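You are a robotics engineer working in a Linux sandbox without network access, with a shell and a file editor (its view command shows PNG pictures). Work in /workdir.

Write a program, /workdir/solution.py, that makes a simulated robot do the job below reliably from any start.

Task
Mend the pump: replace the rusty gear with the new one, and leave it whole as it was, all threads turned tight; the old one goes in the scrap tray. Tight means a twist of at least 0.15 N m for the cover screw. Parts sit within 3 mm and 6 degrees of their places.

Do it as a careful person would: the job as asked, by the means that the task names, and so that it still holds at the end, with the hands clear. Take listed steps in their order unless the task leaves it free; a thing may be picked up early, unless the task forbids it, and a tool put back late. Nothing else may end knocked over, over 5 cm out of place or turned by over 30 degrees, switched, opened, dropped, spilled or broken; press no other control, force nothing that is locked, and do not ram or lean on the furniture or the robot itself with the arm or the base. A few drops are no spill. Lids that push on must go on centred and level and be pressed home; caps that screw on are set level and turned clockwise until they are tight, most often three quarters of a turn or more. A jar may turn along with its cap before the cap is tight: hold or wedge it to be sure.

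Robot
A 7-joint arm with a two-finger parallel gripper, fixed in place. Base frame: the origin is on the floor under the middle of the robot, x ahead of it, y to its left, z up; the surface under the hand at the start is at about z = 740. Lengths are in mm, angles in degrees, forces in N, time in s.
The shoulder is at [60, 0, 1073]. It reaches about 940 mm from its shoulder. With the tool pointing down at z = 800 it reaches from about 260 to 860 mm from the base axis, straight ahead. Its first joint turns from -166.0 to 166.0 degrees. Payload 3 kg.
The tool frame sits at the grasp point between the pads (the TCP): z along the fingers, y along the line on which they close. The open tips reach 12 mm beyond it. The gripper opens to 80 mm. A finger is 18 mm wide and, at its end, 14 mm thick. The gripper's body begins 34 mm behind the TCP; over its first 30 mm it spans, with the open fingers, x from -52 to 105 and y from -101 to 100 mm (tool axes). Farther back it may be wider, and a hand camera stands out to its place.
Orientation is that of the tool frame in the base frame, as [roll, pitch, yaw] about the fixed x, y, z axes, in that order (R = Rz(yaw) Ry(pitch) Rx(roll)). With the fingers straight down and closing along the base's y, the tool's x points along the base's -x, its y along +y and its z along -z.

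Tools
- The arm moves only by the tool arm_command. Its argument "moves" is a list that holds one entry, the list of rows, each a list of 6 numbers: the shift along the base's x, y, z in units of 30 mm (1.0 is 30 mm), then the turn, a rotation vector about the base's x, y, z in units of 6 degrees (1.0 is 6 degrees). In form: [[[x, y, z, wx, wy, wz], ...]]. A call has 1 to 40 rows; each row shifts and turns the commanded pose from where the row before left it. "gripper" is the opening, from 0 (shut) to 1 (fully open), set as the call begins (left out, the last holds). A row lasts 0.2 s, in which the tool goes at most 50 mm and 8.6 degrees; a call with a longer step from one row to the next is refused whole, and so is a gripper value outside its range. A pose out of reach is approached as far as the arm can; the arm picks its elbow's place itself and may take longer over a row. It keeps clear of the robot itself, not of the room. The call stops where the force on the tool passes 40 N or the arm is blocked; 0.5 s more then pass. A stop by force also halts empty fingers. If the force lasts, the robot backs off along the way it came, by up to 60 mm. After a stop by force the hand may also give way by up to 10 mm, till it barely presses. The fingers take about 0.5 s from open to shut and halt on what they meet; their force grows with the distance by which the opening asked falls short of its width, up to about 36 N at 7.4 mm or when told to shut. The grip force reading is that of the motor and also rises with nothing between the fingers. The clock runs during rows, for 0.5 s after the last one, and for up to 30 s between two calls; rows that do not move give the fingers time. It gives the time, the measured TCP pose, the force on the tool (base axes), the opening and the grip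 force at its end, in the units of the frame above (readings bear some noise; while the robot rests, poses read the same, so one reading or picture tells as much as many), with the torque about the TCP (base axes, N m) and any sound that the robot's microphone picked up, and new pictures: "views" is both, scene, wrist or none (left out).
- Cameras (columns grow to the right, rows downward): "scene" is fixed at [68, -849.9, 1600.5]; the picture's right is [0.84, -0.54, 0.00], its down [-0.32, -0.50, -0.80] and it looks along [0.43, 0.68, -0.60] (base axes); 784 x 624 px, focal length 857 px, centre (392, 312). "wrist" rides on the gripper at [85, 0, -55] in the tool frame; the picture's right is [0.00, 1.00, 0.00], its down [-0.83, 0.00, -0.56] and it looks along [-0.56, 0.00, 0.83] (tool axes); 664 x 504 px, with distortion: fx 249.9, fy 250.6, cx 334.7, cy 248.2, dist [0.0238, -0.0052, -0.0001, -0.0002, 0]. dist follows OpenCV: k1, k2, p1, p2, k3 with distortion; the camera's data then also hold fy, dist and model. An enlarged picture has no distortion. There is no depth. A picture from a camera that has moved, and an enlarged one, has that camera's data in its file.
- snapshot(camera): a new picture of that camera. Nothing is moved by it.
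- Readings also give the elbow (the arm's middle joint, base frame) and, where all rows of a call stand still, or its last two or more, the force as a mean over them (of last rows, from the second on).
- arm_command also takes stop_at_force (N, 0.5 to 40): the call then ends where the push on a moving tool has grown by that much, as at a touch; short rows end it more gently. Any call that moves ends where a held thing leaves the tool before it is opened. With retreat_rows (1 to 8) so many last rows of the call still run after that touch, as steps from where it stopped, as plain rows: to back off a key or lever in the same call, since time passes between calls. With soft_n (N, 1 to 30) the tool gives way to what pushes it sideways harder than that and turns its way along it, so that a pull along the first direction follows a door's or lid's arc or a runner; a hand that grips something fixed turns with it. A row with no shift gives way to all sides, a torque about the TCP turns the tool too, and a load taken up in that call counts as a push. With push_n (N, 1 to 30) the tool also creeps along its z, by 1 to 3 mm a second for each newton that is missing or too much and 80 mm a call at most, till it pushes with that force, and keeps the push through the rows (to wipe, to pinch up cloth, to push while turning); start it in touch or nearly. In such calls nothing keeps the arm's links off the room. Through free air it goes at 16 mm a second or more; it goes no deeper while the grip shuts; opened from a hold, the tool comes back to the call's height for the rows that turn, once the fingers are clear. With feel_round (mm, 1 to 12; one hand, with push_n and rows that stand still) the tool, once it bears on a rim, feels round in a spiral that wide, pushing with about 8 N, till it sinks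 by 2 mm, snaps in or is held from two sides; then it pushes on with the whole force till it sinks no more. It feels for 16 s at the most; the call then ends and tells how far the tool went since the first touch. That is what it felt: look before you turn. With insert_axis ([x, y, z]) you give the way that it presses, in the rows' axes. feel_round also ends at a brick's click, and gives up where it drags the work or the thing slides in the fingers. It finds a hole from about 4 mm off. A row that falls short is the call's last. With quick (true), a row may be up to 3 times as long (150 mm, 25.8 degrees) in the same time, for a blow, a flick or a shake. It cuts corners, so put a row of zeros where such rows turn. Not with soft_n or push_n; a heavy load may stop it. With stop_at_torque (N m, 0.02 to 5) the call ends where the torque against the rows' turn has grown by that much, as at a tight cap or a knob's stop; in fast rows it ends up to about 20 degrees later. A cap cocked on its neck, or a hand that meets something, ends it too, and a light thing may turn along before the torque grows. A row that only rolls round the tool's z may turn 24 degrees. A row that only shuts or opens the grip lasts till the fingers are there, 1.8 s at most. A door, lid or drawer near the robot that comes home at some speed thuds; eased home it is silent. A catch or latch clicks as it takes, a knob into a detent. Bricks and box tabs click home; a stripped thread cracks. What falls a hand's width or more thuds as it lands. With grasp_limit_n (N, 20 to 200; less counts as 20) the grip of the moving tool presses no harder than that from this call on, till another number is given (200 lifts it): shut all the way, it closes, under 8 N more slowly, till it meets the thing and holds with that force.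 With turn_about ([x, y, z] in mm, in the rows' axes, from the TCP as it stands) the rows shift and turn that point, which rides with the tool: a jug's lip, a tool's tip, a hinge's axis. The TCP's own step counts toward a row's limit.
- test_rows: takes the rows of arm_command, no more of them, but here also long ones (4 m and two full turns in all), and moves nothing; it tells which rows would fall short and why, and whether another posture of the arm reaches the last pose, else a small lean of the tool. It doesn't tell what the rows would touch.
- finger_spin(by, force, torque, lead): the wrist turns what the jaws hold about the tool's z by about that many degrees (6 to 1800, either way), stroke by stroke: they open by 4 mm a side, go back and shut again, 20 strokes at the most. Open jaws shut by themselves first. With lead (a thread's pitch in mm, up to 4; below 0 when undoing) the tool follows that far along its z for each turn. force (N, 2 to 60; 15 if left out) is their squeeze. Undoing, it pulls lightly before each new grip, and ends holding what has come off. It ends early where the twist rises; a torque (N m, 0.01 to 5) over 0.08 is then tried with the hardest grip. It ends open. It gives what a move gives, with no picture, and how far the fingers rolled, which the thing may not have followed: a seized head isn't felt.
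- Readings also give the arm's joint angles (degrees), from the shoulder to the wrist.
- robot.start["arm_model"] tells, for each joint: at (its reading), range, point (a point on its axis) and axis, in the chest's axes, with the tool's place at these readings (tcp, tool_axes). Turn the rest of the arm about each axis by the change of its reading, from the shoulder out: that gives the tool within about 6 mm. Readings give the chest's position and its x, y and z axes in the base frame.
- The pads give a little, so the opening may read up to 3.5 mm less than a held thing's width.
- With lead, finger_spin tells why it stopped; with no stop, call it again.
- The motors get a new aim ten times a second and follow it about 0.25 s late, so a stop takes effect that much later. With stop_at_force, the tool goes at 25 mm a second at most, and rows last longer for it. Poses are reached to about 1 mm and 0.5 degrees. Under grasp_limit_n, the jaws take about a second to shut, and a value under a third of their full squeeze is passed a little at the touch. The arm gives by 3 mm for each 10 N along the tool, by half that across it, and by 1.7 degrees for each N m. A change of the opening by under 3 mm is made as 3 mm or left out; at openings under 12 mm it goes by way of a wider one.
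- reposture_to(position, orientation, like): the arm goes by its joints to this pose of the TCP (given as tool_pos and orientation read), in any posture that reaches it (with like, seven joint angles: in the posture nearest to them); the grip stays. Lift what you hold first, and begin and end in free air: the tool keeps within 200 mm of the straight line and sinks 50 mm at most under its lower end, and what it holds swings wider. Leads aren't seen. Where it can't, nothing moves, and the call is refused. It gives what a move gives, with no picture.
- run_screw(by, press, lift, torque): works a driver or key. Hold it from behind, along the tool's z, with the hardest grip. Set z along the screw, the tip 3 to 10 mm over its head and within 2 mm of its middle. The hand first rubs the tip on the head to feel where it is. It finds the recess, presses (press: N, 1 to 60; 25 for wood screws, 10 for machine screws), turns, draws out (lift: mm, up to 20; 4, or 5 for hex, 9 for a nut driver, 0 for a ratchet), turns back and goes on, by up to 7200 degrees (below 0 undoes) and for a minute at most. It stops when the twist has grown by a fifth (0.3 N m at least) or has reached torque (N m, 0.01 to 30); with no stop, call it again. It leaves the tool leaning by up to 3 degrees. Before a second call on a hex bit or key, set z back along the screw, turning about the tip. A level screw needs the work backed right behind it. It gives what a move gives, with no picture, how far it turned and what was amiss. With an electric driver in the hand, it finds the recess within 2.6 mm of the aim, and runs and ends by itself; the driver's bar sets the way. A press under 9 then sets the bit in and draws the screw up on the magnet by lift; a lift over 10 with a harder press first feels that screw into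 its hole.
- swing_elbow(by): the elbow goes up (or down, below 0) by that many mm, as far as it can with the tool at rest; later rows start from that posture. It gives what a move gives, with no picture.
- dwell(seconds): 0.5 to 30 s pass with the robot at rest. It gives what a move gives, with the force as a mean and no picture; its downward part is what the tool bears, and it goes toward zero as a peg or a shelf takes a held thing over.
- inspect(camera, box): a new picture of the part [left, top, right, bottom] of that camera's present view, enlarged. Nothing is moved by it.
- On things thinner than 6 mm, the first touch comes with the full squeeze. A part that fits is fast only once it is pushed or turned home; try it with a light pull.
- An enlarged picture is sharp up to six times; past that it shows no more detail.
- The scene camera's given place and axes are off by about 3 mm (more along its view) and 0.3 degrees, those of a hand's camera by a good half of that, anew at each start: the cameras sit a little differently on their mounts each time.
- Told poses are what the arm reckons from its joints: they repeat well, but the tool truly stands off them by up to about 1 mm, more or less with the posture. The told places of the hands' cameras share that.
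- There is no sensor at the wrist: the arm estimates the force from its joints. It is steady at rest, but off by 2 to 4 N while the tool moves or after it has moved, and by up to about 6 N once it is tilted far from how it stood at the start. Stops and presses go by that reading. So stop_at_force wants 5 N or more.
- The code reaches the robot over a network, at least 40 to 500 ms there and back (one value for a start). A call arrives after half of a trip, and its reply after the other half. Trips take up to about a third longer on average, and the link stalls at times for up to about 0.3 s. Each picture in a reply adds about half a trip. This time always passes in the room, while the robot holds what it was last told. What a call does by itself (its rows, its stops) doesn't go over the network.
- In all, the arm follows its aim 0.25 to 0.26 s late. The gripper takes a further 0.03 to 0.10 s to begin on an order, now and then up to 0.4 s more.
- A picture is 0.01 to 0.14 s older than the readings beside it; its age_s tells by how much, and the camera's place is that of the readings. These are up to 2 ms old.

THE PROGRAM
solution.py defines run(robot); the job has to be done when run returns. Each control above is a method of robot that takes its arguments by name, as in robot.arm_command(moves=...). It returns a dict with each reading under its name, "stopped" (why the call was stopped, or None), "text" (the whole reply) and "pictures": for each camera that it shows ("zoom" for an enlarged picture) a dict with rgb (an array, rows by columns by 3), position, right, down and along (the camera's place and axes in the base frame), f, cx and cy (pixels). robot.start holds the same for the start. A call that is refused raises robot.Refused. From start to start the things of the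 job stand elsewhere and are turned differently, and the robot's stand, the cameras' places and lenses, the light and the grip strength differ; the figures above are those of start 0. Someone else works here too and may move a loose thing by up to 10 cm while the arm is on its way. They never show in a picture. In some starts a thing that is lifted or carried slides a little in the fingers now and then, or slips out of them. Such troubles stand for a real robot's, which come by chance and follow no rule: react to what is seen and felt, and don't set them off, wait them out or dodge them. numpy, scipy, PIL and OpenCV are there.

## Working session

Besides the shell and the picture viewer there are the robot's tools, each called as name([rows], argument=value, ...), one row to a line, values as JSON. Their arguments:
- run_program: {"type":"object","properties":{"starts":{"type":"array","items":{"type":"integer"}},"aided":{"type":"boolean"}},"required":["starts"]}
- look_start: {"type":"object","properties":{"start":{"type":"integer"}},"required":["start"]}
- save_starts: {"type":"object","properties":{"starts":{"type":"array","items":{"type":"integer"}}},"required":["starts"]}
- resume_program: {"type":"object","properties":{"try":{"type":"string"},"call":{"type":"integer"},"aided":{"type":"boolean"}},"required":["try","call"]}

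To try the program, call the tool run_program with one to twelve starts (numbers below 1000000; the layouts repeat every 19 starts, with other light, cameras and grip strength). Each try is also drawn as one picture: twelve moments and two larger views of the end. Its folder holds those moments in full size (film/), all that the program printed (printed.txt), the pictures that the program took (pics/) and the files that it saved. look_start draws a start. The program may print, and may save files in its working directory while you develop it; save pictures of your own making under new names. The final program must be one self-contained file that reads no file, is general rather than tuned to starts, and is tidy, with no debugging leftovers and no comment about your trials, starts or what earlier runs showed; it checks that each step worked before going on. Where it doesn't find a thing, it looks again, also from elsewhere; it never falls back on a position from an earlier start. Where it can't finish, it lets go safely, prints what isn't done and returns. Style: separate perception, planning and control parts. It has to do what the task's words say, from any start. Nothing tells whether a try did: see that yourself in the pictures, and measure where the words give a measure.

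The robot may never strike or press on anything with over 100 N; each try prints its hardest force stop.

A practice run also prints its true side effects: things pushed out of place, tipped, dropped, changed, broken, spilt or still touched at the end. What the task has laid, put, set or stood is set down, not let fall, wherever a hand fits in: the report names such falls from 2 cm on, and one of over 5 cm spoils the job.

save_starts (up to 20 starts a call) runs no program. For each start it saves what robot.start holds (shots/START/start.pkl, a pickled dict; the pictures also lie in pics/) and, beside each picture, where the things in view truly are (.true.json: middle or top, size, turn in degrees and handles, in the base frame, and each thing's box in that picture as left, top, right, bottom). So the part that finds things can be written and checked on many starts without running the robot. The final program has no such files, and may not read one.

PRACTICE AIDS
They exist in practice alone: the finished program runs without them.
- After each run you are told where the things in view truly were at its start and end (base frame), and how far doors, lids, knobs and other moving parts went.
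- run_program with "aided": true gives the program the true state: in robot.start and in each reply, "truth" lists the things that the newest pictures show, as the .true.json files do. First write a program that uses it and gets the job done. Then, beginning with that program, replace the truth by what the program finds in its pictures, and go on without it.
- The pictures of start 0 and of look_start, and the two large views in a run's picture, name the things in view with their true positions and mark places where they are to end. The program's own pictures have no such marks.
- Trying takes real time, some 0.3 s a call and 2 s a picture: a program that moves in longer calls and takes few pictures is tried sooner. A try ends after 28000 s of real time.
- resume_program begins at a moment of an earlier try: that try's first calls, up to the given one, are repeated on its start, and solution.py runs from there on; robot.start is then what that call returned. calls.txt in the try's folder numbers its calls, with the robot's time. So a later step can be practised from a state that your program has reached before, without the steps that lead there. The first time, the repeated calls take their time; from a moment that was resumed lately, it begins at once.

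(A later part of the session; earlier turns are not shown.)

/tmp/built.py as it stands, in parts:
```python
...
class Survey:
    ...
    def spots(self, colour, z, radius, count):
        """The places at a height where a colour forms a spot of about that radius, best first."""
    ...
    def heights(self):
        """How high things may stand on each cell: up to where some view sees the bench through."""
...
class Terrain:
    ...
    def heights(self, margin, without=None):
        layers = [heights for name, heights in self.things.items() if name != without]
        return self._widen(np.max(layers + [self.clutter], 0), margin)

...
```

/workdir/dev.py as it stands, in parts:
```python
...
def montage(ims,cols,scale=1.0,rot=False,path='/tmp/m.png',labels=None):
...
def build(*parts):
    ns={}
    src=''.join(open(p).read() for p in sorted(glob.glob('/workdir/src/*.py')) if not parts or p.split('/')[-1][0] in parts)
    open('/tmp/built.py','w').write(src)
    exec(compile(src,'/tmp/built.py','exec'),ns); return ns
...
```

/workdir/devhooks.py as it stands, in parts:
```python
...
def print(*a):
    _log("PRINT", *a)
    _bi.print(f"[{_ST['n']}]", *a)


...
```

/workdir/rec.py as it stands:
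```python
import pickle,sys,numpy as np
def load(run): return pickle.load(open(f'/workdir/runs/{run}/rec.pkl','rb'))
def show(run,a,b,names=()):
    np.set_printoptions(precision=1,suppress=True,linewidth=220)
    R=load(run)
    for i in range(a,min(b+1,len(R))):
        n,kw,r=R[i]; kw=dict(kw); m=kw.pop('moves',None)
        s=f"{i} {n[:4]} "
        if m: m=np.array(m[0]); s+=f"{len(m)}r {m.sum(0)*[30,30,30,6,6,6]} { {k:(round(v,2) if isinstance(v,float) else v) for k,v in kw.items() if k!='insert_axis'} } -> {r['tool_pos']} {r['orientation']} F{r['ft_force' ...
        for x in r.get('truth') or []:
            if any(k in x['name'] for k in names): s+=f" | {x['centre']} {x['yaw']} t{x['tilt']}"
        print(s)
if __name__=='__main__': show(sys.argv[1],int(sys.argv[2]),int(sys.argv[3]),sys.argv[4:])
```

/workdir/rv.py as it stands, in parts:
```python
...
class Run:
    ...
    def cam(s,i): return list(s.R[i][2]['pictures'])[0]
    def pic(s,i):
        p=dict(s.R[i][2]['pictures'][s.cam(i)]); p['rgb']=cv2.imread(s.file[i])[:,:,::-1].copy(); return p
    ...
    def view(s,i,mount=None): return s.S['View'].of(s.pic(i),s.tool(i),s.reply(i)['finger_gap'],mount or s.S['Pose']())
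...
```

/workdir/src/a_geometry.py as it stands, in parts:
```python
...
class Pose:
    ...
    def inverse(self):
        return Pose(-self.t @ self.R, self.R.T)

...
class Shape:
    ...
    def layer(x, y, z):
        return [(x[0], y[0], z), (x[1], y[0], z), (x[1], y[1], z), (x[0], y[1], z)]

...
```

run_program(starts=[70,71,72,73,74,75,76,77,78,79], aided=true)

```text
start 70: the program ran to its end; ended at 2806 s after 1420 calls; force stops 10, the hardest at 68 N; side effects: none; picture: runs/023_start70/film.png
truly, at the start (base frame, mm): drive gear middle [278.0, 511.0, 795.0], turned -45.0 degrees; new gear middle [455.0, 481.0, 764.0], turned 171.0 degrees; pump cover middle [289.0, 501.0, 800.0], turned -45.0 degrees; cover screw middle [247.0, 515.0, 801.0], turned -45.0 degrees; cover screw middle [274.0, 542.0, 801.0], turned -45.0 degrees; cover screw middle [303.0, 460.0, 801.0], turned -45.0 degrees; cover screw middle [330.0, 486.0, 801.0], turned -45.0 degrees; pump scrap top [430.0, 260.0, 744.0], turned -45.0 degrees; scrap tray middle [430.0, 260.0, 752.0], turned -45.0 degrees; leaflet middle [556.0, 662.0, 873.0], turned -29.0 degrees
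truly, at the end (base frame, mm): drive gear middle [278.0, 511.0, 795.0], turned -45.0 degrees; new gear middle [298.0, 491.0, 793.0], turned -122.0 degrees; pump cover middle [156.0, 488.0, 750.0], turned -44.0 degrees; cover screw middle [115.0, 501.0, 756.0], turned 30.0 degrees; cover screw middle [142.0, 529.0, 756.0], turned 57.0 degrees; cover screw middle [170.0, 447.0, 756.0], turned -124.0 degrees; cover screw middle [197.0, 473.0, 756.0], turned -132.0 degrees; rusty gear middle [429.0, 262.0, 761.0], turned -141.0 degrees; pump scrap top [430.0, 260.0, 744.0], turned -45.0 degrees; yellow hex key middle [-6.0, 720.0, 805.0], turned -147.0 degrees; die spring middle [243.0, 822.0, 765.0], turned -39.0 degrees; leaflet middle [589.0, 641.0, 873.0], turned -30.0 degrees; scrap tray middle [430.0, 260.0, 752.0], turned -45.0 degrees
[33] Setback: the arm was held up on its way.
[81] Setback: the arm was held up on its way.
[121] Setback: the arm was held up on its way.
[155] Setback: the arm was held up on its way.
[228] Setback: the arm was held up on its way.
[272] Setback: the arm was held up on its way.
[469] Setback: the rusty gear slipped out of the fingers.
[505] Setback: something is in the way.
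[528] Setback: something is in the way.
[626] Setback: the new gear slipped out of the fingers.
[731] Setback: the arm was held up on its way.
[794] Setback: the arm was held up on its way.
[910] Setback: the new gear is not to be seen.
[967] Setback: the arm was held up on its way.
[1083] Setback: the new gear is not to be seen.
[1199] Setback: the new gear is not to be seen.
[1271] Setback: the arm was held up on its way.
[1301] Setback: the arm was held up on its way.
[1417] Setback: the new gear is not to be seen.
[1420] Not done: fitting the new gear; putting the cover on; tightening the screws

start 71: the program ran to its end; ended at 695 s after 305 calls; force stops 0; side effects: none; picture: runs/023_start71/film.png
truly, at the start (base frame, mm): drive gear middle [313.0, 617.0, 795.0], turned -45.0 degrees; new gear middle [384.0, 694.0, 764.0], turned -133.0 degrees; pump cover middle [324.0, 607.0, 800.0], turned -45.0 degrees; cover screw middle [283.0, 621.0, 801.0], turned -45.0 degrees; cover screw middle [310.0, 648.0, 801.0], turned -45.0 degrees; cover screw middle [338.0, 566.0, 801.0], turned -45.0 degrees; cover screw middle [365.0, 593.0, 801.0], turned -45.0 degrees; pump scrap top [465.0, 366.0, 744.0], turned -45.0 degrees; scrap tray middle [465.0, 366.0, 752.0], turned -45.0 degrees
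truly, at the end (base frame, mm): drive gear middle [313.0, 617.0, 795.0], turned -43.0 degrees; pump cover middle [323.0, 606.0, 800.0], turned -46.0 degrees; cover screw middle [283.0, 621.0, 806.0], turned 70.0 degrees; cover screw middle [310.0, 648.0, 806.0], turned 61.0 degrees; cover screw middle [338.0, 566.0, 806.0], turned -124.0 degrees; cover screw middle [365.0, 593.0, 806.0], turned -113.0 degrees; rusty gear middle [461.0, 370.0, 768.0], turned -30.0 degrees; pump scrap top [465.0, 366.0, 744.0], turned -45.0 degrees; leaflet middle [557.0, 727.0, 873.0], turned -48.0 degrees; scrap tray middle [465.0, 366.0, 752.0], turned -45.0 degrees; yellow hex key middle [34.0, 826.0, 805.0], turned -45.0 degrees; die spring middle [278.0, 928.0, 765.0], turned -39.0 degrees
[187] Setback: the rusty gear slipped out of the fingers.
[233] Setback: the new gear slipped out of the fingers.
[305] The pump is mended.

start 72: the program ran to its end; ended at 2891 s after 1462 calls; force stops 1, the hardest at 40 N; side effects: pump idler worn on the floor; picture: runs/023_start72/film.png
truly, at the start (base frame, mm): drive gear middle [608.0, 65.0, 795.0], turned -90.0 degrees; new gear middle [738.0, -167.0, 764.0], turned -43.0 degrees; pump cover middle [608.0, 50.0, 800.0], turned -90.0 degrees; cover screw middle [589.0, 89.0, 801.0], turned -90.0 degrees; cover screw middle [627.0, 89.0, 801.0], turned -90.0 degrees; cover screw middle [589.0, 11.0, 801.0], turned -90.0 degrees; cover screw middle [627.0, 11.0, 801.0], turned -90.0 degrees; pump scrap top [538.0, -220.0, 744.0], turned -90.0 degrees; yellow hex key middle [558.0, 410.0, 805.0], turned -90.0 degrees
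truly, at the end (base frame, mm): drive gear middle [608.0, 65.0, 795.0], turned -90.0 degrees; new gear middle [738.0, -167.0, 764.0], turned -43.0 degrees; pump cover middle [500.0, 135.0, 750.0], turned -90.0 degrees; cover screw middle [482.0, 174.0, 756.0], turned 21.0 degrees; cover screw middle [520.0, 173.0, 756.0], turned 10.0 degrees; cover screw middle [482.0, 95.0, 756.0], turned -154.0 degrees; cover screw middle [519.0, 95.0, 756.0], turned -67.0 degrees; pump scrap top [538.0, -220.0, 744.0], turned -90.0 degrees; leaflet middle [916.0, -49.0, 873.0], turned -93.0 degrees; scrap tray middle [538.0, -220.0, 752.0], turned -90.0 degrees; die spring middle [803.0, 310.0, 765.0], turned -84.0 degrees; yellow hex key middle [558.0, 410.0, 805.0], turned -90.0 degrees
[183] Setback: the rusty gear slipped out of the fingers.
[299] Setback: the rusty gear is not to be seen.
[415] Setback: the rusty gear is not to be seen.
[531] Setback: the rusty gear is not to be seen.
[647] Setback: the rusty gear is not to be seen.
[763] Setback: the rusty gear is not to be seen.
[879] Setback: the rusty gear is not to be seen.
[995] Setback: the rusty gear is not to be seen.
[1111] Setback: the rusty gear is not to be seen.
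[1227] Setback: the rusty gear is not to be seen.
[1343] Setback: the rusty gear is not to be seen.
[1459] Setback: the rusty gear is not to be seen.
[1462] Not done: putting the rusty gear in the scrap tray; fitting the new gear; putting the cover on; tightening the screws

start 73: the program ran to its end; ended at 914 s after 439 calls; force stops 1, the hardest at 40 N; side effects: none; picture: runs/023_start73/film.png
truly, at the start (base frame, mm): drive gear middle [455.0, 476.0, 795.0], turned -45.0 degrees; new gear middle [585.0, 352.0, 764.0], turned 176.0 degrees; pump cover middle [465.0, 465.0, 800.0], turned -45.0 degrees; cover screw middle [424.0, 479.0, 801.0], turned -45.0 degrees; cover screw middle [451.0, 506.0, 801.0], turned -45.0 degrees; cover screw middle [479.0, 424.0, 801.0], turned -45.0 degrees; cover screw middle [506.0, 451.0, 801.0], turned -45.0 degrees; pump scrap top [607.0, 225.0, 744.0], turned -45.0 degrees; yellow hex key middle [175.0, 684.0, 805.0], turned -45.0 degrees
truly, at the end (base frame, mm): drive gear middle [455.0, 476.0, 795.0], turned -45.0 degrees; new gear middle [553.0, 388.0, 757.0], turned 168.0 degrees; pump cover middle [455.0, 333.0, 750.0], turned -45.0 degrees; cover screw middle [413.0, 348.0, 756.0], turned 93.0 degrees; cover screw middle [440.0, 375.0, 756.0], turned 77.0 degrees; cover screw middle [468.0, 293.0, 756.0], turned -34.0 degrees; cover screw middle [495.0, 320.0, 756.0], turned -108.0 degrees; rusty gear middle [607.0, 226.0, 768.0], turned -31.0 degrees; pump scrap top [607.0, 225.0, 744.0], turned -45.0 degrees; scrap tray middle [607.0, 225.0, 752.0], turned -45.0 degrees; leaflet middle [742.0, 619.0, 873.0], turned -49.0 degrees
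[183] Setback: the rusty gear slipped out of the fingers.
[219] Setback: the new gear is no longer where it was.
[341] Setback: the arm was held up on its way.
[439] Not done: fitting the new gear; putting the cover on; tightening the screws

start 74: the program ran to its end; ended at 808 s after 394 calls; force stops 2, the hardest at 40 N; side effects: none; picture: runs/023_start74/film.png
truly, at the start (base frame, mm): drive gear middle [419.0, 441.0, 795.0], turned -45.0 degrees; new gear middle [337.0, 453.0, 764.0], turned 50.0 degrees; pump cover middle [430.0, 430.0, 800.0], turned -45.0 degrees; cover screw middle [389.0, 444.0, 801.0], turned -45.0 degrees; cover screw middle [416.0, 471.0, 801.0], turned -45.0 degrees; cover screw middle [444.0, 389.0, 801.0], turned -45.0 degrees; cover screw middle [471.0, 416.0, 801.0], turned -45.0 degrees; pump scrap top [499.0, 279.0, 744.0], turned 102.0 degrees; yellow hex key middle [140.0, 649.0, 805.0], turned -45.0 degrees
truly, at the end (base frame, mm): drive gear middle [419.0, 441.0, 795.0], turned -46.0 degrees; new gear middle [324.0, 424.0, 757.0], turned 135.0 degrees; pump cover middle [551.0, 467.0, 750.0], turned 0.0 degrees; cover screw middle [512.0, 447.0, 756.0], turned 114.0 degrees; cover screw middle [512.0, 485.0, 756.0], turned 99.0 degrees; cover screw middle [590.0, 447.0, 756.0], turned 2.0 degrees; cover screw middle [590.0, 485.0, 756.0], turned 2.0 degrees; rusty gear middle [502.0, 261.0, 761.0], turned -48.0 degrees; pump scrap top [503.0, 262.0, 744.0], turned 102.0 degrees; yellow hex key middle [140.0, 649.0, 805.0], turned -45.0 degrees; scrap tray middle [503.0, 262.0, 752.0], turned 102.0 degrees; die spring middle [384.0, 752.0, 765.0], turned -39.0 degrees
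[184] Setback: the rusty gear slipped out of the fingers.
[219] Setback: the rusty gear is no longer where it was.
[266] Setback: the new gear slipped out of the fingers.
[291] Setback: the new gear is no longer where it was.
[301] Setback: the new gear is no longer where it was.
[311] Setback: the new gear is no longer where it was.
[321] Setback: the new gear is no longer where it was.
[331] Setback: the new gear is no longer where it was.
[341] Setback: the new gear is no longer where it was.
[351] Setback: the new gear is no longer where it was.
[361] Setback: the new gear is no longer where it was.
[371] Setback: the new gear is no longer where it was.
[381] Setback: the new gear is no longer where it was.
[391] Setback: the new gear is no longer where it was.
[394] Not done: fitting the new gear; putting the cover on; tightening the screws

start 75: the program ran to its end; ended at 2921 s after 1437 calls; force stops 0; side effects: none; picture: runs/023_start75/film.png
truly, at the start (base frame, mm): drive gear middle [419.0, 653.0, 795.0], turned -45.0 degrees; new gear middle [408.0, 534.0, 764.0], turned 38.0 degrees; pump cover middle [430.0, 642.0, 800.0], turned -45.0 degrees; cover screw middle [389.0, 656.0, 801.0], turned -45.0 degrees; cover screw middle [416.0, 683.0, 801.0], turned -45.0 degrees; cover screw middle [444.0, 601.0, 801.0], turned -45.0 degrees; cover screw middle [471.0, 628.0, 801.0], turned -45.0 degrees; pump scrap top [520.0, 502.0, 744.0], turned 133.0 degrees
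truly, at the end (base frame, mm): drive gear middle [419.0, 653.0, 795.0], turned -44.0 degrees; new gear middle [408.0, 534.0, 764.0], turned 38.0 degrees; pump cover middle [299.0, 631.0, 750.0], turned -45.0 degrees; cover screw middle [257.0, 644.0, 756.0], turned 79.0 degrees; cover screw middle [284.0, 671.0, 756.0], turned 53.0 degrees; cover screw middle [313.0, 590.0, 756.0], turned -131.0 degrees; cover screw middle [339.0, 616.0, 756.0], turned -128.0 degrees; rusty gear middle [441.0, 630.0, 793.0], turned -29.0 degrees; pump scrap top [520.0, 502.0, 744.0], turned 133.0 degrees; leaflet middle [642.0, 850.0, 873.0], turned -61.0 degrees; scrap tray middle [520.0, 502.0, 752.0], turned 133.0 degrees; die spring middle [384.0, 964.0, 765.0], turned -39.0 degrees; yellow hex key middle [140.0, 861.0, 805.0], turned -45.0 degrees
[194] Setback: the rusty gear slipped out of the fingers.
[310] Setback: the rusty gear is not to be seen.
[420] Setback: the rusty gear is not to be seen.
[530] Setback: the rusty gear is not to be seen.
[646] Setback: the rusty gear is not to be seen.
[756] Setback: the rusty gear is not to be seen.
[872] Setback: the rusty gear is not to be seen.
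[988] Setback: the rusty gear is not to be seen.
[1098] Setback: the rusty gear is not to be seen.
[1208] Setback: the rusty gear is not to be seen.
[1324] Setback: the rusty gear is not to be seen.
[1434] Setback: the rusty gear is not to be seen.
[1437] Not done: putting the rusty gear in the scrap tray; fitting the new gear; putting the cover on; tightening the screws

start 76: the program ran to its end; ended at 3084 s after 1476 calls; force stops 1, the hardest at 42 N; side effects: none; picture: runs/023_start76/film.png
truly, at the start (base frame, mm): drive gear middle [608.0, 65.0, 795.0], turned -90.0 degrees; new gear middle [559.0, -94.0, 764.0], turned 97.0 degrees; pump cover middle [608.0, 50.0, 800.0], turned -90.0 degrees; cover screw middle [589.0, 89.0, 801.0], turned -90.0 degrees; cover screw middle [627.0, 89.0, 801.0], turned -90.0 degrees; cover screw middle [589.0, 11.0, 801.0], turned -90.0 degrees; cover screw middle [627.0, 11.0, 801.0], turned -90.0 degrees; pump scrap top [538.0, -220.0, 744.0], turned -90.0 degrees; scrap tray middle [538.0, -220.0, 752.0], turned -90.0 degrees
truly, at the end (base frame, mm): drive gear middle [608.0, 65.0, 795.0], turned -90.0 degrees; new gear middle [611.0, 38.0, 798.0], turned 130.0 degrees; pump cover middle [728.0, 98.0, 750.0], turned -135.0 degrees; cover screw middle [741.0, 139.0, 756.0], turned -23.0 degrees; cover screw middle [768.0, 112.0, 756.0], turned -39.0 degrees; cover screw middle [686.0, 84.0, 756.0], turned -125.0 degrees; cover screw middle [713.0, 57.0, 756.0], turned -128.0 degrees; rusty gear middle [540.0, -219.0, 761.0], turned -63.0 degrees; pump scrap top [538.0, -220.0, 744.0], turned -90.0 degrees; yellow hex key middle [555.0, 410.0, 805.0], turned -128.0 degrees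; die spring middle [803.0, 310.0, 765.0], turned -84.0 degrees; leaflet middle [945.0, -8.0, 873.0], turned -93.0 degrees; scrap tray middle [538.0, -220.0, 752.0], turned -90.0 degrees
[184] Setback: the rusty gear slipped out of the fingers.
[254] Setback: the new gear slipped out of the fingers.
[370] Setback: the new gear is not to be seen.
[429] Setback: the arm was held up on its way.
[545] Setback: the new gear is not to be seen.
[661] Setback: the new gear is not to be seen.
[777] Setback: the new gear is not to be seen.
[893] Setback: the new gear is not to be seen.
[1009] Setback: the new gear is not to be seen.
[1125] Setback: the new gear is not to be seen.
[1241] Setback: the new gear is not to be seen.
[1357] Setback: the new gear is not to be seen.
[1473] Setback: the new gear is not to be seen.
[1476] Not done: fitting the new gear; putting the cover on; tightening the screws

start 77: the program ran to its end; ended at 3629 s after 1472 calls; force stops 1, the hardest at 40 N; side effects: none; picture: runs/023_start77/film.png
truly, at the start (base frame, mm): drive gear middle [349.0, 582.0, 795.0], turned -45.0 degrees; new gear middle [378.0, 445.0, 764.0], turned -81.0 degrees; pump cover middle [359.0, 571.0, 800.0], turned -45.0 degrees; cover screw middle [318.0, 585.0, 801.0], turned -45.0 degrees; cover screw middle [345.0, 612.0, 801.0], turned -45.0 degrees; cover screw middle [373.0, 530.0, 801.0], turned -45.0 degrees; cover screw middle [400.0, 557.0, 801.0], turned -45.0 degrees; pump scrap top [501.0, 331.0, 744.0], turned -45.0 degrees; yellow hex key middle [69.0, 791.0, 805.0], turned -45.0 degrees
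truly, at the end (base frame, mm): drive gear middle [348.0, 582.0, 795.0], turned -45.0 degrees; new gear middle [378.0, 445.0, 764.0], turned -81.0 degrees; pump cover middle [227.0, 559.0, 750.0], turned -45.0 degrees; cover screw middle [185.0, 574.0, 756.0], turned 153.0 degrees; cover screw middle [212.0, 601.0, 756.0], turned 46.0 degrees; cover screw middle [241.0, 519.0, 756.0], turned -125.0 degrees; cover screw middle [267.0, 546.0, 756.0], turned -134.0 degrees; rusty gear middle [370.0, 562.0, 796.0], turned -20.0 degrees; pump scrap top [501.0, 331.0, 744.0], turned -45.0 degrees; scrap tray middle [501.0, 331.0, 752.0], turned -45.0 degrees
[193] Setback: the rusty gear slipped out of the fingers.
[309] Setback: the rusty gear is not to be seen.
[425] Setback: the rusty gear is not to be seen.
[541] Setback: the rusty gear is not to be seen.
[657] Setback: the rusty gear is not to be seen.
[773] Setback: the rusty gear is not to be seen.
[889] Setback: the rusty gear is not to be seen.
[1005] Setback: the rusty gear is not to be seen.
[1121] Setback: the rusty gear is not to be seen.
[1237] Setback: the rusty gear is not to be seen.
[1353] Setback: the rusty gear is not to be seen.
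[1469] Setback: the rusty gear is not to be seen.
[1472] Not done: putting the rusty gear in the scrap tray; fitting the new gear; putting the cover on; tightening the screws

start 78: the program ran to its end; ended at 648 s after 276 calls; force stops 0; side effects: none; picture: runs/023_start78/film.png
truly, at the start (base frame, mm): drive gear middle [419.0, 582.0, 795.0], turned -45.0 degrees; new gear middle [483.0, 670.0, 764.0], turned -92.0 degrees; pump cover middle [430.0, 571.0, 800.0], turned -45.0 degrees; cover screw middle [389.0, 585.0, 801.0], turned -45.0 degrees; cover screw middle [416.0, 612.0, 801.0], turned -45.0 degrees; cover screw middle [444.0, 530.0, 801.0], turned -45.0 degrees; cover screw middle [471.0, 557.0, 801.0], turned -45.0 degrees; pump scrap top [461.0, 426.0, 744.0], turned -145.0 degrees; yellow hex key middle [140.0, 791.0, 805.0], turned -45.0 degrees
truly, at the end (base frame, mm): drive gear middle [419.0, 582.0, 795.0], turned -47.0 degrees; pump cover middle [430.0, 571.0, 800.0], turned -45.0 degrees; cover screw middle [389.0, 585.0, 806.0], turned 85.0 degrees; cover screw middle [416.0, 612.0, 806.0], turned 48.0 degrees; cover screw middle [444.0, 530.0, 806.0], turned -133.0 degrees; cover screw middle [471.0, 557.0, 806.0], turned -149.0 degrees; rusty gear middle [457.0, 451.0, 768.0], turned -30.0 degrees; pump scrap top [461.0, 426.0, 744.0], turned -145.0 degrees; scrap tray middle [461.0, 426.0, 752.0], turned -145.0 degrees; leaflet middle [698.0, 747.0, 873.0], turned -39.0 degrees; yellow hex key middle [140.0, 791.0, 805.0], turned -45.0 degrees; die spring middle [384.0, 893.0, 765.0], turned -39.0 degrees
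[194] Setback: the rusty gear slipped out of the fingers.
[218] Setback: the new gear slipped out of the fingers.
[276] The pump is mended.

start 79: the program ran to its end; ended at 917 s after 449 calls; force stops 0; side effects: none; picture: runs/023_start79/film.png
truly, at the start (base frame, mm): drive gear middle [419.0, 441.0, 795.0], turned -45.0 degrees; new gear middle [539.0, 429.0, 764.0], turned 62.0 degrees; pump cover middle [430.0, 430.0, 800.0], turned -45.0 degrees; cover screw middle [389.0, 444.0, 801.0], turned -45.0 degrees; cover screw middle [416.0, 471.0, 801.0], turned -45.0 degrees; cover screw middle [444.0, 389.0, 801.0], turned -45.0 degrees; cover screw middle [471.0, 416.0, 801.0], turned -45.0 degrees; pump scrap top [529.0, 280.0, 744.0], turned -133.0 degrees; yellow hex key middle [140.0, 649.0, 805.0], turned -45.0 degrees
truly, at the end (base frame, mm): drive gear middle [419.0, 440.0, 795.0], turned -45.0 degrees; new gear middle [516.0, 452.0, 760.0], turned 47.0 degrees; pump cover middle [297.0, 417.0, 750.0], turned -45.0 degrees; cover screw middle [256.0, 430.0, 756.0], turned 100.0 degrees; cover screw middle [282.0, 457.0, 756.0], turned 75.0 degrees; cover screw middle [311.0, 376.0, 756.0], turned -110.0 degrees; cover screw middle [338.0, 402.0, 756.0], turned -9.0 degrees; rusty gear middle [533.0, 276.0, 761.0], turned -171.0 degrees; pump scrap top [533.0, 277.0, 744.0], turned -137.0 degrees; leaflet middle [632.0, 548.0, 873.0], turned -46.0 degrees; scrap tray middle [533.0, 277.0, 752.0], turned -137.0 degrees; die spring middle [384.0, 752.0, 765.0], turned -39.0 degrees
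[187] Setback: the rusty gear slipped out of the fingers.
[245] Setback: the new gear slipped out of the fingers.
[449] Not done: fitting the new gear; putting the cover on; tightening the screws
```

```bash
cd /workdir; head -20 runs/023_start70/log.txt | cut -c1-220; python rec.py 023_start70 31 36 hex | cut -c1-330
```

```text
[15 18s] fit_pump 0.74 [289.  501.2 790. ] yaw 45.16 tilt 0.05 mount [ 1.6  0.7 -0.5] [-0.6  1.6  0.8] 
[18 32s] push_down P[  0.2 -24.   32.5] yaw 0.0 tilt 0.1 
[32 50s] fit_pump 0.74 [289.  501.2 790.2] yaw 45.08 tilt 0.04 mount [ 1.3  1.1 -0.7] [0.4 2.4 2.5] 
[32 50s] find_tray 0.74 P[ -70.  -272.3  -50. ] yaw 90.4 tilt 0.0 
[33 57s]   stop: stopped in row 13: the force on the tool passed its limit at 44 N (the readings are from after the stop); the  F [2.9, -4.2, -1.7] gap 71.4
[33 57s] find_gear -> Setback the arm was held up on its way
[33 57s] take_stock -> Setback the arm was held up on its way
[33 57s] PRINT Setback: the arm was held up on its way.
[49 79s] fit_pump 0.74 [289.  501.1 790. ] yaw 45.10 tilt 0.15 mount [ 0.1 -0.2  0.2] [-0.5 -0.6 -0.5] 
[52 90s] push_down P[  0.2 -24.1  32.8] yaw 0.2 tilt 0.3 
[66 107s] fit_pump 0.74 [289.1 501.2 790.5] yaw 45.09 tilt 0.13 mount [ 0.   0.2 -0.2] [-0.  -0.4 -0.3] 
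[66 107s] find_tray 0.75 P[ -69.3 -272.5  -50. ] yaw 90.1 tilt 0.0 
[72 122s] fit_gear 0.10 P[-194.3  477.4  -31.5] yaw 158.3 tilt 57.6 (4c)
[78 139s] fit_gear 0.23 P[ 105.2 -130.2  -27.6] yaw -23.4 tilt 0.9 (4c)
[81 151s] find_gear -> Setback the arm was held up on its way
[81 151s] take_stock -> Setback the arm was held up on its way
[81 151s] PRINT Setback: the arm was held up on its way.
[97 173s] fit_pump 0.74 [289.  501.2 790. ] yaw 45.19 tilt 0.09 mount [ 1.6  0.3 -0.2] [-1.1  1.5  0.7] 
[100 184s] push_down P[ -1.  -24.1  32.8] yaw -0.1 tilt 0.4 
[114 201s] fit_pump 0.74 [289.1 501.2 790.5] yaw 45.14 tilt 0.07 mount [ 1.4  0.8 -0.6] [-0.5  2.2  1.6] 
31 snap 
32 insp 
33 arm_ 16r [-312.   221.4   -5.1    0.4    0.1    1.1] {'gripper': 1.0} -> [54.6, 667.2, 862.5] [-179.7, 0.6, 66.6] F[2.9, -4.2, -1.7] gap 71.4 stopped in row 13: the force on the tool passed it
34 arm_ 1r [0. 0. 0. 0. 0. 0.] {'gripper': 1.0} -> [55.0, 666.0, 863.0] [-179.7, 0.9, 67.1] F[2.1, -4.3, 1.0] gap 78.9 
35 arm_ 7r [ 0.  0. 40.  0.  0.  0.] {} -> [55.3, 666.4, 903.2] [-179.8, 0.2, 66.3] F[-0.4, 0.0, -1.5] gap 79.9 
36 snap  | [0.0, 716.0, 805.0] -66.0 t5
```

View /workdir/runs/023_start70/film.png

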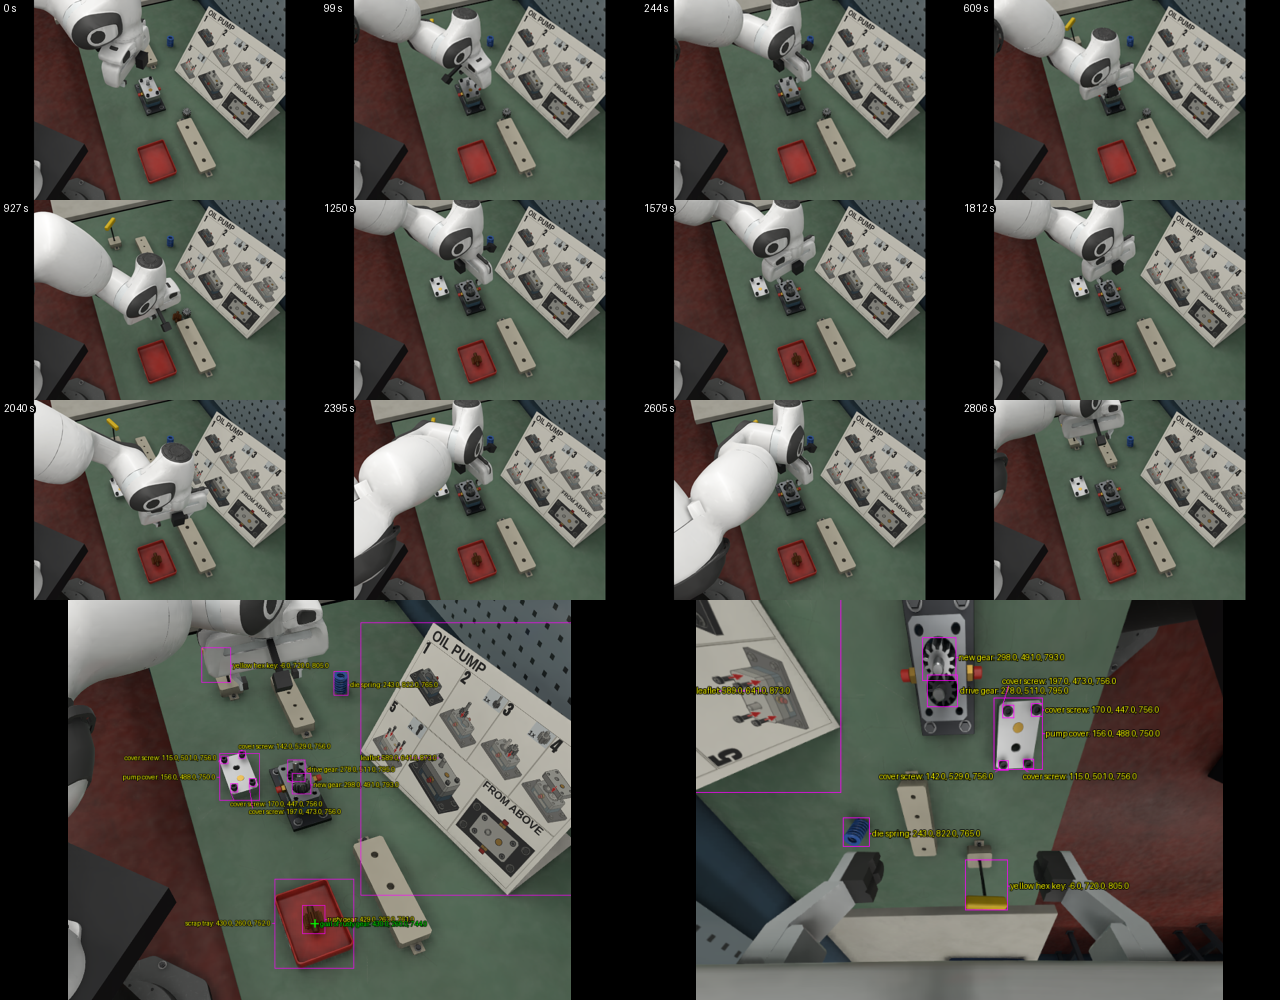

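```bash
cd /workdir && for s in 70 71 72 73 74 75 76 77 78 79; do echo "== $s"; grep -A4 DROP runs/023_start$s/log.txt | grep -v "Setback\|^--" | sed 's/pump cover[^;]*;*//; s/gap [0-9.]*//' | tr -s ' ' | cut -c1-170; done
```

```text
== 70
[469 927s] DROP rusty gear from P[ -27.5 -117.2 4.5] yaw 14.8 tilt 1.0 -> new gear P[ 103. -132. -26.] t0; rusty gear P[ 63. -135. -33.] t90
[477 937s] fit_gear 0.03 P[ -29. -115.2 -28.3] yaw -107.4 tilt 125.2 (3c)
[492 963s] fit_gear 0.58 P[ 62.6 -135.9 -32.4] yaw 78.5 tilt 90.0 (4c)
[624 1218s] DROP new gear from P[ -0.5 -15.4 11.7] yaw -105.0 tilt 0.3 -> new gear P[ -1. -13. 3.] t20; rusty gear P[ -71. -268. -29.] t90
[626 1222s] stop: stopped in row 5: it sank and bears again, or is held from two sides; the commanded pose is now the measured o F [2.2, 0.9, 0.3] 
[626 1222s] push_down P[ 0.3 -19.8 26.6] yaw 89.9 tilt 21.6 
== 71
[187 451s] DROP rusty gear from P[-17. -76.2 18.5] yaw 14.9 tilt 0.4 -> new gear P[104. 21. -27.] t0; rusty gear P[-17. -75. -17.] t0
[195 464s] fit_gear 0.66 P[-16.8 -76. -18.1] yaw 135.0 tilt 0.2 (4c)
[195 464s] find_gear rusty gear | true@195 P[-16.5 -75.1 -16.6] yaw -30.0 tilt 0 (4c)
[233 549s] DROP new gear from P[29.9 -5.8 46.9] yaw 44.5 tilt 0.6 -> new gear P[ 8. -153. -31.] t46; rusty gear P[ -70. -263. -23.] t0
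[241 562s] fit_idler 0.02 P[ -2. -14.5 6.7] yaw 11.4 tilt 1.2 
[241 562s] fit_gear 0.10 P[29.7 2.7 19.2] yaw -78.4 tilt 125.8 
== 72
[183 407s] DROP rusty gear from P[ -9.9 -48.6 29.4] yaw 15.0 tilt 0.3 -> new gear P[ 130. -220. -27.] t0; rusty gear P[ 234. -813. -761.] t48
[191 418s] fit_gear 0.12 P[-23.5 -70. -33.1] yaw 106.4 tilt 88.6 (4c)
[206 445s] fit_gear 0.19 P[ -47.2 -194.1 -29.8] yaw 105.4 tilt 85.2 (3c)
== 73
[183 406s] DROP rusty gear from P[ -0.2 -15. -2.1] yaw 13.8 tilt 0.4 -> rusty gear P[ 1. -14. -9.] t0
[191 417s] fit_idler 0.73 P[ 0.1 -15.1 -10.5] yaw 14.7 tilt 0.3 
[341 710s] DROP new gear from P[ 9.8 -117.9 -22.8] yaw -132.1 tilt 89.3 -> new gear P[ 8. -118. -34.] t90; rusty gear P[ -68. -268. -23.] t0
[341 710s] choose_landing new gear P[ 9.5 -117.9 -33. ] yaw -132.1 tilt 89.3 (6c)
[343 716s] fit_held 0.25 moved [ 4.8 -0.4 7.5] turned [-0. -0.6 -0.3] 
== 74
[184 402s] DROP rusty gear from P[-17.2 -58.2 28.2] yaw 14.6 tilt 0.7 -> new gear P[-50. 82. -26.] t0; rusty gear P[ 37. -115. -33.] t90
[192 413s] fit_gear 0.08 P[-22.8 -71.2 -33.6] yaw 105.4 tilt 87.6 (4c)
[207 441s] fit_gear 0.34 P[ 39.2 -115.8 -32.6] yaw -169.6 tilt 88.0 
[266 549s] DROP new gear from P[-43.2 71. 6.8] yaw -7.1 tilt 0.2 -> new gear P[-80. 71. -33.] t90; rusty gear P[ -70. -170. -29.] t90
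[274 560s] fit_gear 0.11 P[-56. 60.1 -30.4] yaw -162.0 tilt 121.9 
[289 587s] fit_gear 0.42 P[-76.2 71.4 -32.2] yaw -167.8 tilt 91.5 
== 75
[194 436s] DROP rusty gear from P[ -0.3 -15.2 25. ] yaw 14.5 tilt 1.0 -> new gear P[-93. -59. -26.] t0; rusty gear P[ -2. -15. 3.] t15
[202 447s] fit_idler 0.29 P[ -0.9 -18.4 -2.2] yaw 14.3 tilt 1.7 
== 76
[184 416s] DROP rusty gear from P[ -27.9 -110.6 25.2] yaw 14.7 tilt 1.4 -> new gear P[ -48. -145. -26.] t0; rusty gear P[ 7. -115. -33.] t90
[192 428s] fit_gear 0.13 P[ -33.6 -138.3 -28.8] yaw 33.7 tilt 88.5 (3c)
[207 456s] fit_gear 0.65 P[ 3.7 -113.9 -32.5] yaw 14.6 tilt 90.4 
[254 546s] DROP new gear from P[ -3. -22.6 57.6] yaw 44.0 tilt 0.2 -> new gear P[ 4. -13. 8.] t80; 
[262 558s] fit_idler 0.08 P[ -1.8 -16.7 -8.3] yaw 2.7 tilt 1.1 
[262 558s] fit_gear 0.22 P[ -2.4 -11.2 16.5] yaw 32.1 tilt 82.2 (3c)
== 77
[193 508s] DROP rusty gear from P[ -4.7 -32.1 29.6] yaw 14.5 tilt 0.6 -> new gear P[ -77. -104. -27.] t0; rusty gear P[ 0. -16. 5.] t39
[201 523s] fit_idler 0.05 P[ 3.2 -15.1 14.4] yaw 23.8 tilt 2.9 
[201 523s] fit_gear 0.14 P[ -5.8 -31.3 23.3] yaw 79.1 tilt 46.3 
== 78
[194 461s] DROP rusty gear from P[ -66.4 -104.2 1.8] yaw 14.9 tilt 0.4 -> new gear P[107. 33. -26.] t0; rusty gear P[ -66. -103. -22.] t0
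[202 474s] fit_gear 0.63 P[ -66.7 -104.1 -24.5] yaw -15.4 tilt 0.1 
[202 474s] find_gear rusty gear | true@202 P[ -66.2 -102.9 -22.4] yaw -30.0 tilt 0 
[218 512s] DROP new gear from P[27.9 -3.3 54.6] yaw 51.1 tilt 0.1 -> new gear P[25. -3. 24.] t0; rusty gear P[ -66. -103. -22.] t0
[226 525s] fit_idler 0.01 P[ 2.8 -16.8 3.6] yaw 3.9 tilt 1.1 
[226 525s] fit_gear 0.57 P[25.7 -4.2 21. ] yaw -7.3 tilt 0.6 
== 79
[187 406s] DROP rusty gear from P[-13.3 -71.8 25.1] yaw 4.6 tilt 0.7 -> new gear P[ 77. -77. -27.] t0; rusty gear P[ 16. -93. -34.] t90
[195 417s] fit_gear 0.12 P[-17.7 -61.4 -27.4] yaw -105.2 tilt 62.9 (3c)
[210 442s] fit_gear 0.62 P[ 13.2 -94.2 -32.2] yaw 11.9 tilt 89.9 (4c)
[245 504s] DROP new gear from P[ 56.5 -62. -1.3] yaw -20.9 tilt 0.2 -> new gear P[ 58. -44. -31.] t46; rusty gear P[ -35. -181. -30.] t90
[253 515s] fit_gear 0.49 P[ 57.1 -46.2 -31.4] yaw 97.8 tilt 45.5 (3c)
[253 515s] find_gear new gear | true@253 P[ 58.3 -43.8 -30.8] yaw 50.0 tilt 46 (3c)
```

```bash
cd /workdir && grep -l "left the tool" runs/023*/log.txt; awk -F'[][ ]' '$2>=205' runs/023_start73/log.txt | grep -v "====\|-> Setback" | sed 's/the force on the tool changed.*ro F/touch F/' | tr -s ' ' | cut -c1-150 | head -64
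```

```text
[210 453s] fit_gear 0.64 P[ -69.5 -269.4 -24.4] yaw -15.6 tilt 0.2 (3c)
[210 453s] find_gear rusty gear | true@210 P[ -68.3 -268.2 -23.1] yaw -31.0 tilt 0 (3c)
[211 453s] find_tray 0.87 P[ -71.8 -269.8 -50. ] yaw 90.0 tilt 0.0 
[217 465s] fit_gear 0.51 P[ 4.6 -165. -28.4] yaw -18.9 tilt 0.1 (3c)
[217 465s] find_gear new gear | true@217 P[ 5.2 -163.5 -27.1] yaw 176.0 tilt 0 (4c)
[219 475s] PRINT Setback: the new gear is no longer where it was.
[227 486s] fit_gear 0.07 P[ 22.4 -168. -28.7] yaw -166.9 tilt 125.1 
[242 511s] fit_gear 0.48 P[ 13.1 -117.4 -30.7] yaw -80.7 tilt 126.2 (3c)
[242 511s] find_gear new gear | true@242 P[ 13.7 -118.3 -33.1] yaw -120.0 tilt 126 (7c)
[247 523s] take new gear P[ 13.1 -117.4 -24.7] yaw 79.4 tilt 18.1 width 35 gap 33.1 miss [ 0.1 0. -0.5] 
[248 524s] lift True z 774.2 
[248 524s] choose_landing new gear P[ 13.5 -117.5 -32.9] yaw -81.1 tilt 90.2 (4c)
[250 530s] fit_held 0.29 moved [-3.1 0.3 2.4] turned [ 0.2 -2.3 -0.6] 
[252 534s] stop: stopped in row 9: touch F [3.3, 1.0, 0.1] gap 33.1
[260 546s] fit_gear 0.55 P[ 13.1 -122. -33.5] yaw -85.9 tilt 89.6 (3c)
[260 546s] find_gear new gear | true@260 P[ 13.7 -122.5 -34.1] yaw -146.0 tilt 90 (3c)
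[264 557s] take new gear P[ 12.7 -123.9 -30.5] yaw -11.5 tilt 0.0 width 46 gap 47.5 miss [-0.3 -0.2 -0.2] 
[265 558s] lift True z 767.9 
[265 558s] choose_landing new gear P[ 12.7 -122.2 -33.1] yaw -131.3 tilt 89.6 (4c)
[267 565s] fit_held 0.55 moved [-2.5 -0.8 1. ] turned [-0.3 0. -0.4] 
[269 568s] stop: stopped in row 7: touch F [0.9, 0.1, -1.4] gap 47.5
[277 579s] fit_gear 0.57 P[ 11.7 -120.4 -33.4] yaw -131.9 tilt 89.3 
[277 579s] find_gear new gear | true@277 P[ 10.8 -119.7 -34.1] yaw 168.0 tilt 90 
[282 593s] take new gear P[ 10. -121.5 -30.4] yaw -56.8 tilt 0.0 width 46 gap 47.5 miss [ 0. -0.7 0.1] 
[283 594s] lift True z 769.0 
[283 594s] choose_landing new gear P[ 10.7 -120.5 -33. ] yaw -132.0 tilt 89.3 (4c)
[285 599s] fit_held 0.57 moved [-2.2 -0.8 0.3] turned [-0.3 1.8 0.3] 
[287 602s] stop: stopped in row 7: touch F [0.2, 0.4, -0.4] gap 47.5
[295 613s] fit_gear 0.59 P[ 10.2 -119.4 -33.2] yaw -130.9 tilt 89.1 
[295 613s] find_gear new gear | true@295 P[ 9.4 -119.7 -34.1] yaw 169.0 tilt 90 
[301 628s] take new gear P[ 8.5 -120.5 -30.2] yaw -56.7 tilt 0.0 width 46 gap 47.5 miss [-0.4 0. 0.5] 
[302 629s] lift True z 768.9 
[302 629s] choose_landing new gear P[ 10.2 -119.6 -33. ] yaw -131.4 tilt 89.1 (4c)
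[304 634s] fit_held 0.57 moved [-1.4 -0.9 0.7] turned [-0.4 2.9 -0. ] 
[306 637s] stop: stopped in row 8: touch F [2.1, 0.5, 0.2] gap 47.5
[314 649s] fit_gear 0.56 P[ 10.4 -118.7 -33.3] yaw -132.1 tilt 89.3 (3c)
[314 649s] find_gear new gear | true@314 P[ 9.4 -118.3 -34.1] yaw 168.0 tilt 90 (4c)
[320 664s] take new gear P[ 8.7 -119.8 -30.3] yaw -57.2 tilt 0.0 width 46 gap 47.5 miss [0.1 0.1 0.3] 
[321 666s] lift True z 769.2 
[321 666s] choose_landing new gear P[ 10.3 -118.7 -33. ] yaw -131.9 tilt 89.2 (4c)
[323 670s] fit_held 0.57 moved [-1.6 -0.7 0.4] turned [-0.3 2. -0.1] 
[325 674s] stop: stopped in row 8: touch F [1.0, 0.7, -0.4] gap 47.5
[333 685s] fit_gear 0.57 P[ 10.1 -117.6 -33.4] yaw -131.6 tilt 89.2 (4c)
[333 685s] find_gear new gear | true@333 P[ 8.7 -117.6 -34.1] yaw 168.0 tilt 90 (4c)
[337 700s] take new gear P[ 8.4 -118.7 -30.4] yaw -56.9 tilt 0.0 width 46 gap 47.5 miss [-0.8 -0.3 0.2] 
[338 701s] lift True z 768.3 
[338 701s] choose_landing new gear P[ 9.8 -117.9 -33. ] yaw -131.7 tilt 89.3 (5c)
[341 710s] DROP new gear from P[ 9.8 -117.9 -22.8] yaw -132.1 tilt 89.3 gap 47.1 -> new gear P[ 8. -118. -34.] t90; pump cover P[-100. -85. -41.] t0; 
[341 710s] PRINT Setback: the arm was held up on its way.
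[341 710s] choose_landing new gear P[ 9.5 -117.9 -33. ] yaw -132.1 tilt 89.3 (6c)
[343 716s] fit_held 0.25 moved [ 4.8 -0.4 7.5] turned [-0. -0.6 -0.3] 
[345 720s] stop: stopped in row 6: touch F [0.5, -0.9, -1.0] gap 47.1
[353 731s] fit_gear 0.59 P[ 12.1 -122. -33.6] yaw -131.7 tilt 89.3 (4c)
[353 731s] find_gear new gear | true@353 P[ 11.5 -121.8 -34.1] yaw 168.0 tilt 90 (5c)
[359 748s] take new gear P[ 10.5 -123.1 -30.6] yaw -57.0 tilt 0.0 width 46 gap 47.5 miss [ 0.6 -0. -0. ] 
[360 750s] lift True z 768.4 
[360 750s] choose_landing new gear P[ 12.7 -121.6 -33. ] yaw -132.4 tilt 89.2 (5c)
[362 756s] fit_held 0.59 moved [-2. -0.7 0.7] turned [-0.2 2.4 -0.2] 
[364 760s] stop: stopped in row 7: touch F [-0.1, 0.3, 0.1] gap 47.5
[372 771s] fit_gear 0.59 P[ 12.1 -121.4 -33.6] yaw -131.9 tilt 89.4 (4c)
[372 771s] find_gear new gear | true@372 P[ 10.8 -121.1 -34.1] yaw 168.0 tilt 90 (4c)
[377 786s] take new gear P[ 10.4 -122.5 -30.6] yaw -57.4 tilt 0.0 width 46 gap 47.5 miss [0. 0.4 0.3] 
[378 788s] lift True z 768.8 
[378 788s] choose_landing new gear P[ 12.4 -120.6 -33.1] yaw -131.5 tilt 89.8 (6c)
```

```bash
cd /workdir && awk -F'[][ ]' '$2>=253 && $2<=305' runs/023_start79/log.txt | grep -v "====\|-> Setback" | sed 's/the force on the tool changed.*ro F/touch F/' | tr -s ' ' | cut -c1-130; echo; awk -F'[][ ]' '$2>=207 && $2<=312' runs/023_start74/log.txt | grep -v "====\|-> Setback" | sed 's/the force on the tool changed.*ro F/touch F/' | tr -s ' ' | cut -c1-130 | grep "fit_gear\|find_gear\|find_tray"; grep "stop:.*limit" runs/023_start70/log.txt | cut -c1-20,60-85 | tr '\n' ' '
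```

```text
[253 515s] fit_gear 0.49 P[ 57.1 -46.2 -31.4] yaw 97.8 tilt 45.5 (3c)
[253 515s] find_gear new gear | true@253 P[ 58.3 -43.8 -30.8] yaw 50.0 tilt 46 (3c)
[258 529s] take new gear P[ 57.4 -45.2 -28.4] yaw -17.4 tilt 0.0 width 41 gap 36.6 miss [-0.3 -0.2 -0.2] 
[259 531s] lift True z 770.4 
[259 531s] choose_landing new gear P[ 73.9 -46.3 -30.8] yaw 97.7 tilt 45.2 (4c)
[261 538s] fit_held 0.44 moved [-0.4 0.3 -0.1] turned [ 0. 1. -2.1] 
[263 541s] stop: stopped in row 8: touch F [-1.7, -0.8, 0.0] gap 36.3
[271 552s] fit_gear 0.54 P[ 73.9 -46.5 -31.7] yaw 96.4 tilt 46.4 
[271 552s] find_gear new gear | true@271 P[ 74.6 -44.4 -30.8] yaw 47.0 tilt 47 
[277 566s] take new gear P[ 74.2 -45. -28.7] yaw -8.0 tilt 0.0 width 41 gap 35.6 miss [ 0.2 0.6 -0.2] 
[278 567s] lift True z 769.9 
[278 567s] choose_landing new gear P[ 74. -46. -30.9] yaw 96.3 tilt 46.5 (4c)
[280 572s] fit_held 0.33 moved [-0.7 0.5 0.1] turned [ 0. -0.8 -0.1] 
[282 576s] stop: stopped in row 9: touch F [-1.1, 0.7, 1.6] gap 35.6
[290 587s] fit_gear 0.54 P[ 73. -45.6 -31.5] yaw 96.5 tilt 46.8 
[290 587s] find_gear new gear | true@290 P[ 73.8 -43.7 -30.8] yaw 47.0 tilt 47 
[298 602s] take new gear P[ 73.2 -44. -28.5] yaw -7.8 tilt 0.0 width 41 gap 35.6 miss [-0.8 -0.1 -0.4] 
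[299 604s] lift True z 770.0 
[299 604s] choose_landing new gear P[ 73.7 -45.7 -30.9] yaw 96.7 tilt 46.5 (3c)
[301 609s] fit_held 0.31 moved [0. 0.5 0. ] turned [ 0. 0.2 -1.1] 
[303 612s] stop: stopped in row 9: touch F [0.4, 1.8, 2.0] gap 35.6

[207 441s] fit_gear 0.34 P[ 39.2 -115.8 -32.6] yaw -169.6 tilt 88.0 
[207 441s] find_gear rusty gear | true@207 P[ 36.6 -115.1 -33.5] yaw -48.0 tilt 90 (8c)
[208 441s] find_tray 0.31 P[ -71.4 -149.7 -50. ] yaw -33.1 tilt 0.0 
[217 460s] find_tray 0.83 P[ -65.9 -170.8 -50. ] yaw 56.6 tilt 0.0 
[227 479s] fit_gear 0.33 P[ 39.3 -115.6 -32.8] yaw -168.1 tilt 90.8 
[227 479s] find_gear rusty gear | true@227 P[ 36.6 -115.1 -33.5] yaw -48.0 tilt 90 
[228 479s] find_tray 0.77 P[ -66.9 -167.7 -50. ] yaw 54.6 tilt 0.0 
[239 500s] find_tray 0.61 P[ -70. -166. -50.] yaw 53.0 tilt 0.0 
[251 516s] fit_gear 0.67 P[ -66.2 -170.5 -28.3] yaw -165.3 tilt 90.1 (3c)
[251 516s] find_gear rusty gear | true@251 P[ -69.5 -170.2 -29.5] yaw -48.0 tilt 90 (3c)
[252 516s] find_tray 0.87 P[ -65.8 -171.2 -50. ] yaw 56.9 tilt 0.0 
[258 530s] fit_gear 0.54 P[-49. 82.1 -28.4] yaw -24.9 tilt 0.3 (3c)
[258 530s] find_gear new gear | true@258 P[-50.3 82.3 -26.5] yaw 50.0 tilt 0 (3c)
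[274 560s] fit_gear 0.11 P[-56. 60.1 -30.4] yaw -162.0 tilt 121.9 
[289 587s] fit_gear 0.42 P[-76.2 71.4 -32.2] yaw -167.8 tilt 91.5 
[289 587s] find_gear new gear | true@289 P[-80. 71. -33.5] yaw 135.0 tilt 90 (6c)
[299 605s] fit_gear 0.29 P[-76.1 71.1 -33.2] yaw -166.5 tilt 90.3 
[299 605s] find_gear new gear | true@299 P[-80. 71. -33.5] yaw 135.0 tilt 90 
[309 624s] fit_gear 0.30 P[-75.9 71.2 -33. ] yaw -167.5 tilt 91.0 
[309 624s] find_gear new gear | true@309 P[-80. 71. -33.5] yaw 135.0 tilt 90 (3c)
[33 57s]   stop: stoassed its limit at 44 N (t [121 222s]   stop: spassed its limit at 60 N ( [155 284s]   stop: s passed its limit at 58 N  [174 316s]   stop: spassed its limit at 40 N ( [228 430s]   stop: spassed its limit at 49 N ( [505 990s]   stop: s passed its limit at 40 N  [731 1427s]   stop:  passed its limit at 68 N  [794 1551s]   stop:  passed its limit at 44 N  [967 1898s]   stop:  passed its limit at 51 N  [1301 2572s]   stop:ol passed its limit at 43  
```

```bash
cd /workdir && export OMP_NUM_THREADS=1 OPENBLAS_NUM_THREADS=1 && cat >> rv.py <<'E'
    def pump(s):
        C=np.array([x for x in s.R[0][2]['truth'] if x['name']=='pump cover'][0]['centre']); 
        import re
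        l=[l for l in s.log if 'fit_pump' in l][1]; v=[float(x) for x in re.findall(r'-?\d+\.\d*',l.split('fit_pump')[1])]
        S=s.S; s.mount=S['Pose'](v[6:9],S['turn'](np.array(v[9:12])/10))
        return S['Pose'](v[1:4],S['turn']([0,0,v[4]]))
    def first_survey(s):
        P=s.pump(); w=[j for j in s.idx if j<=15 and s.cam(j)=='wrist'][-4:]; sc=[j for j in s.idx if j<=15 and s.cam(j)=='scene'][-1]
        return s.S['Survey']([s.view(j,s.mount) for j in w]+[s.view(sc)],P.t,460,P.t[2]-50)
E
python - <<'E'
import dev, rv, numpy as np, cv2
np.set_printoptions(precision=0,suppress=True)
S=dev.build()
r=rv.Run('023_start70',S); sv=r.first_survey(); P=r.pump()
sp=sv.spots('steel',762,18.0,8); print(P.inverse()(sp))
T=S['Terrain'](sv)
ims=[r.pic(j)['rgb'] for j in [j for j in r.idx if j<=15 and r.cam(j)=='wrist'][-4:]][:3]
f=lambda a:cv2.resize((np.clip(a,0,1)*255).astype('u1')[::-1,::-1],(504,504),interpolation=0)
ims+=[f(sv.layer('steel',762)),f((sv.heights()-740)/270),f((T.clutter-740)/270)]
dev.montage(ims,3,0.7)
E
```

```text
Traceback (most recent call last):
  File "<stdin>", line 4, in <module>
  File "/workdir/rv.py", line 9, in __init__
    assert len(files)==len(s.idx),(len(files),len(s.idx))
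           ^^^^^^^^^^^^^^^^^^^^^^
AssertionError: (638, 634)
```

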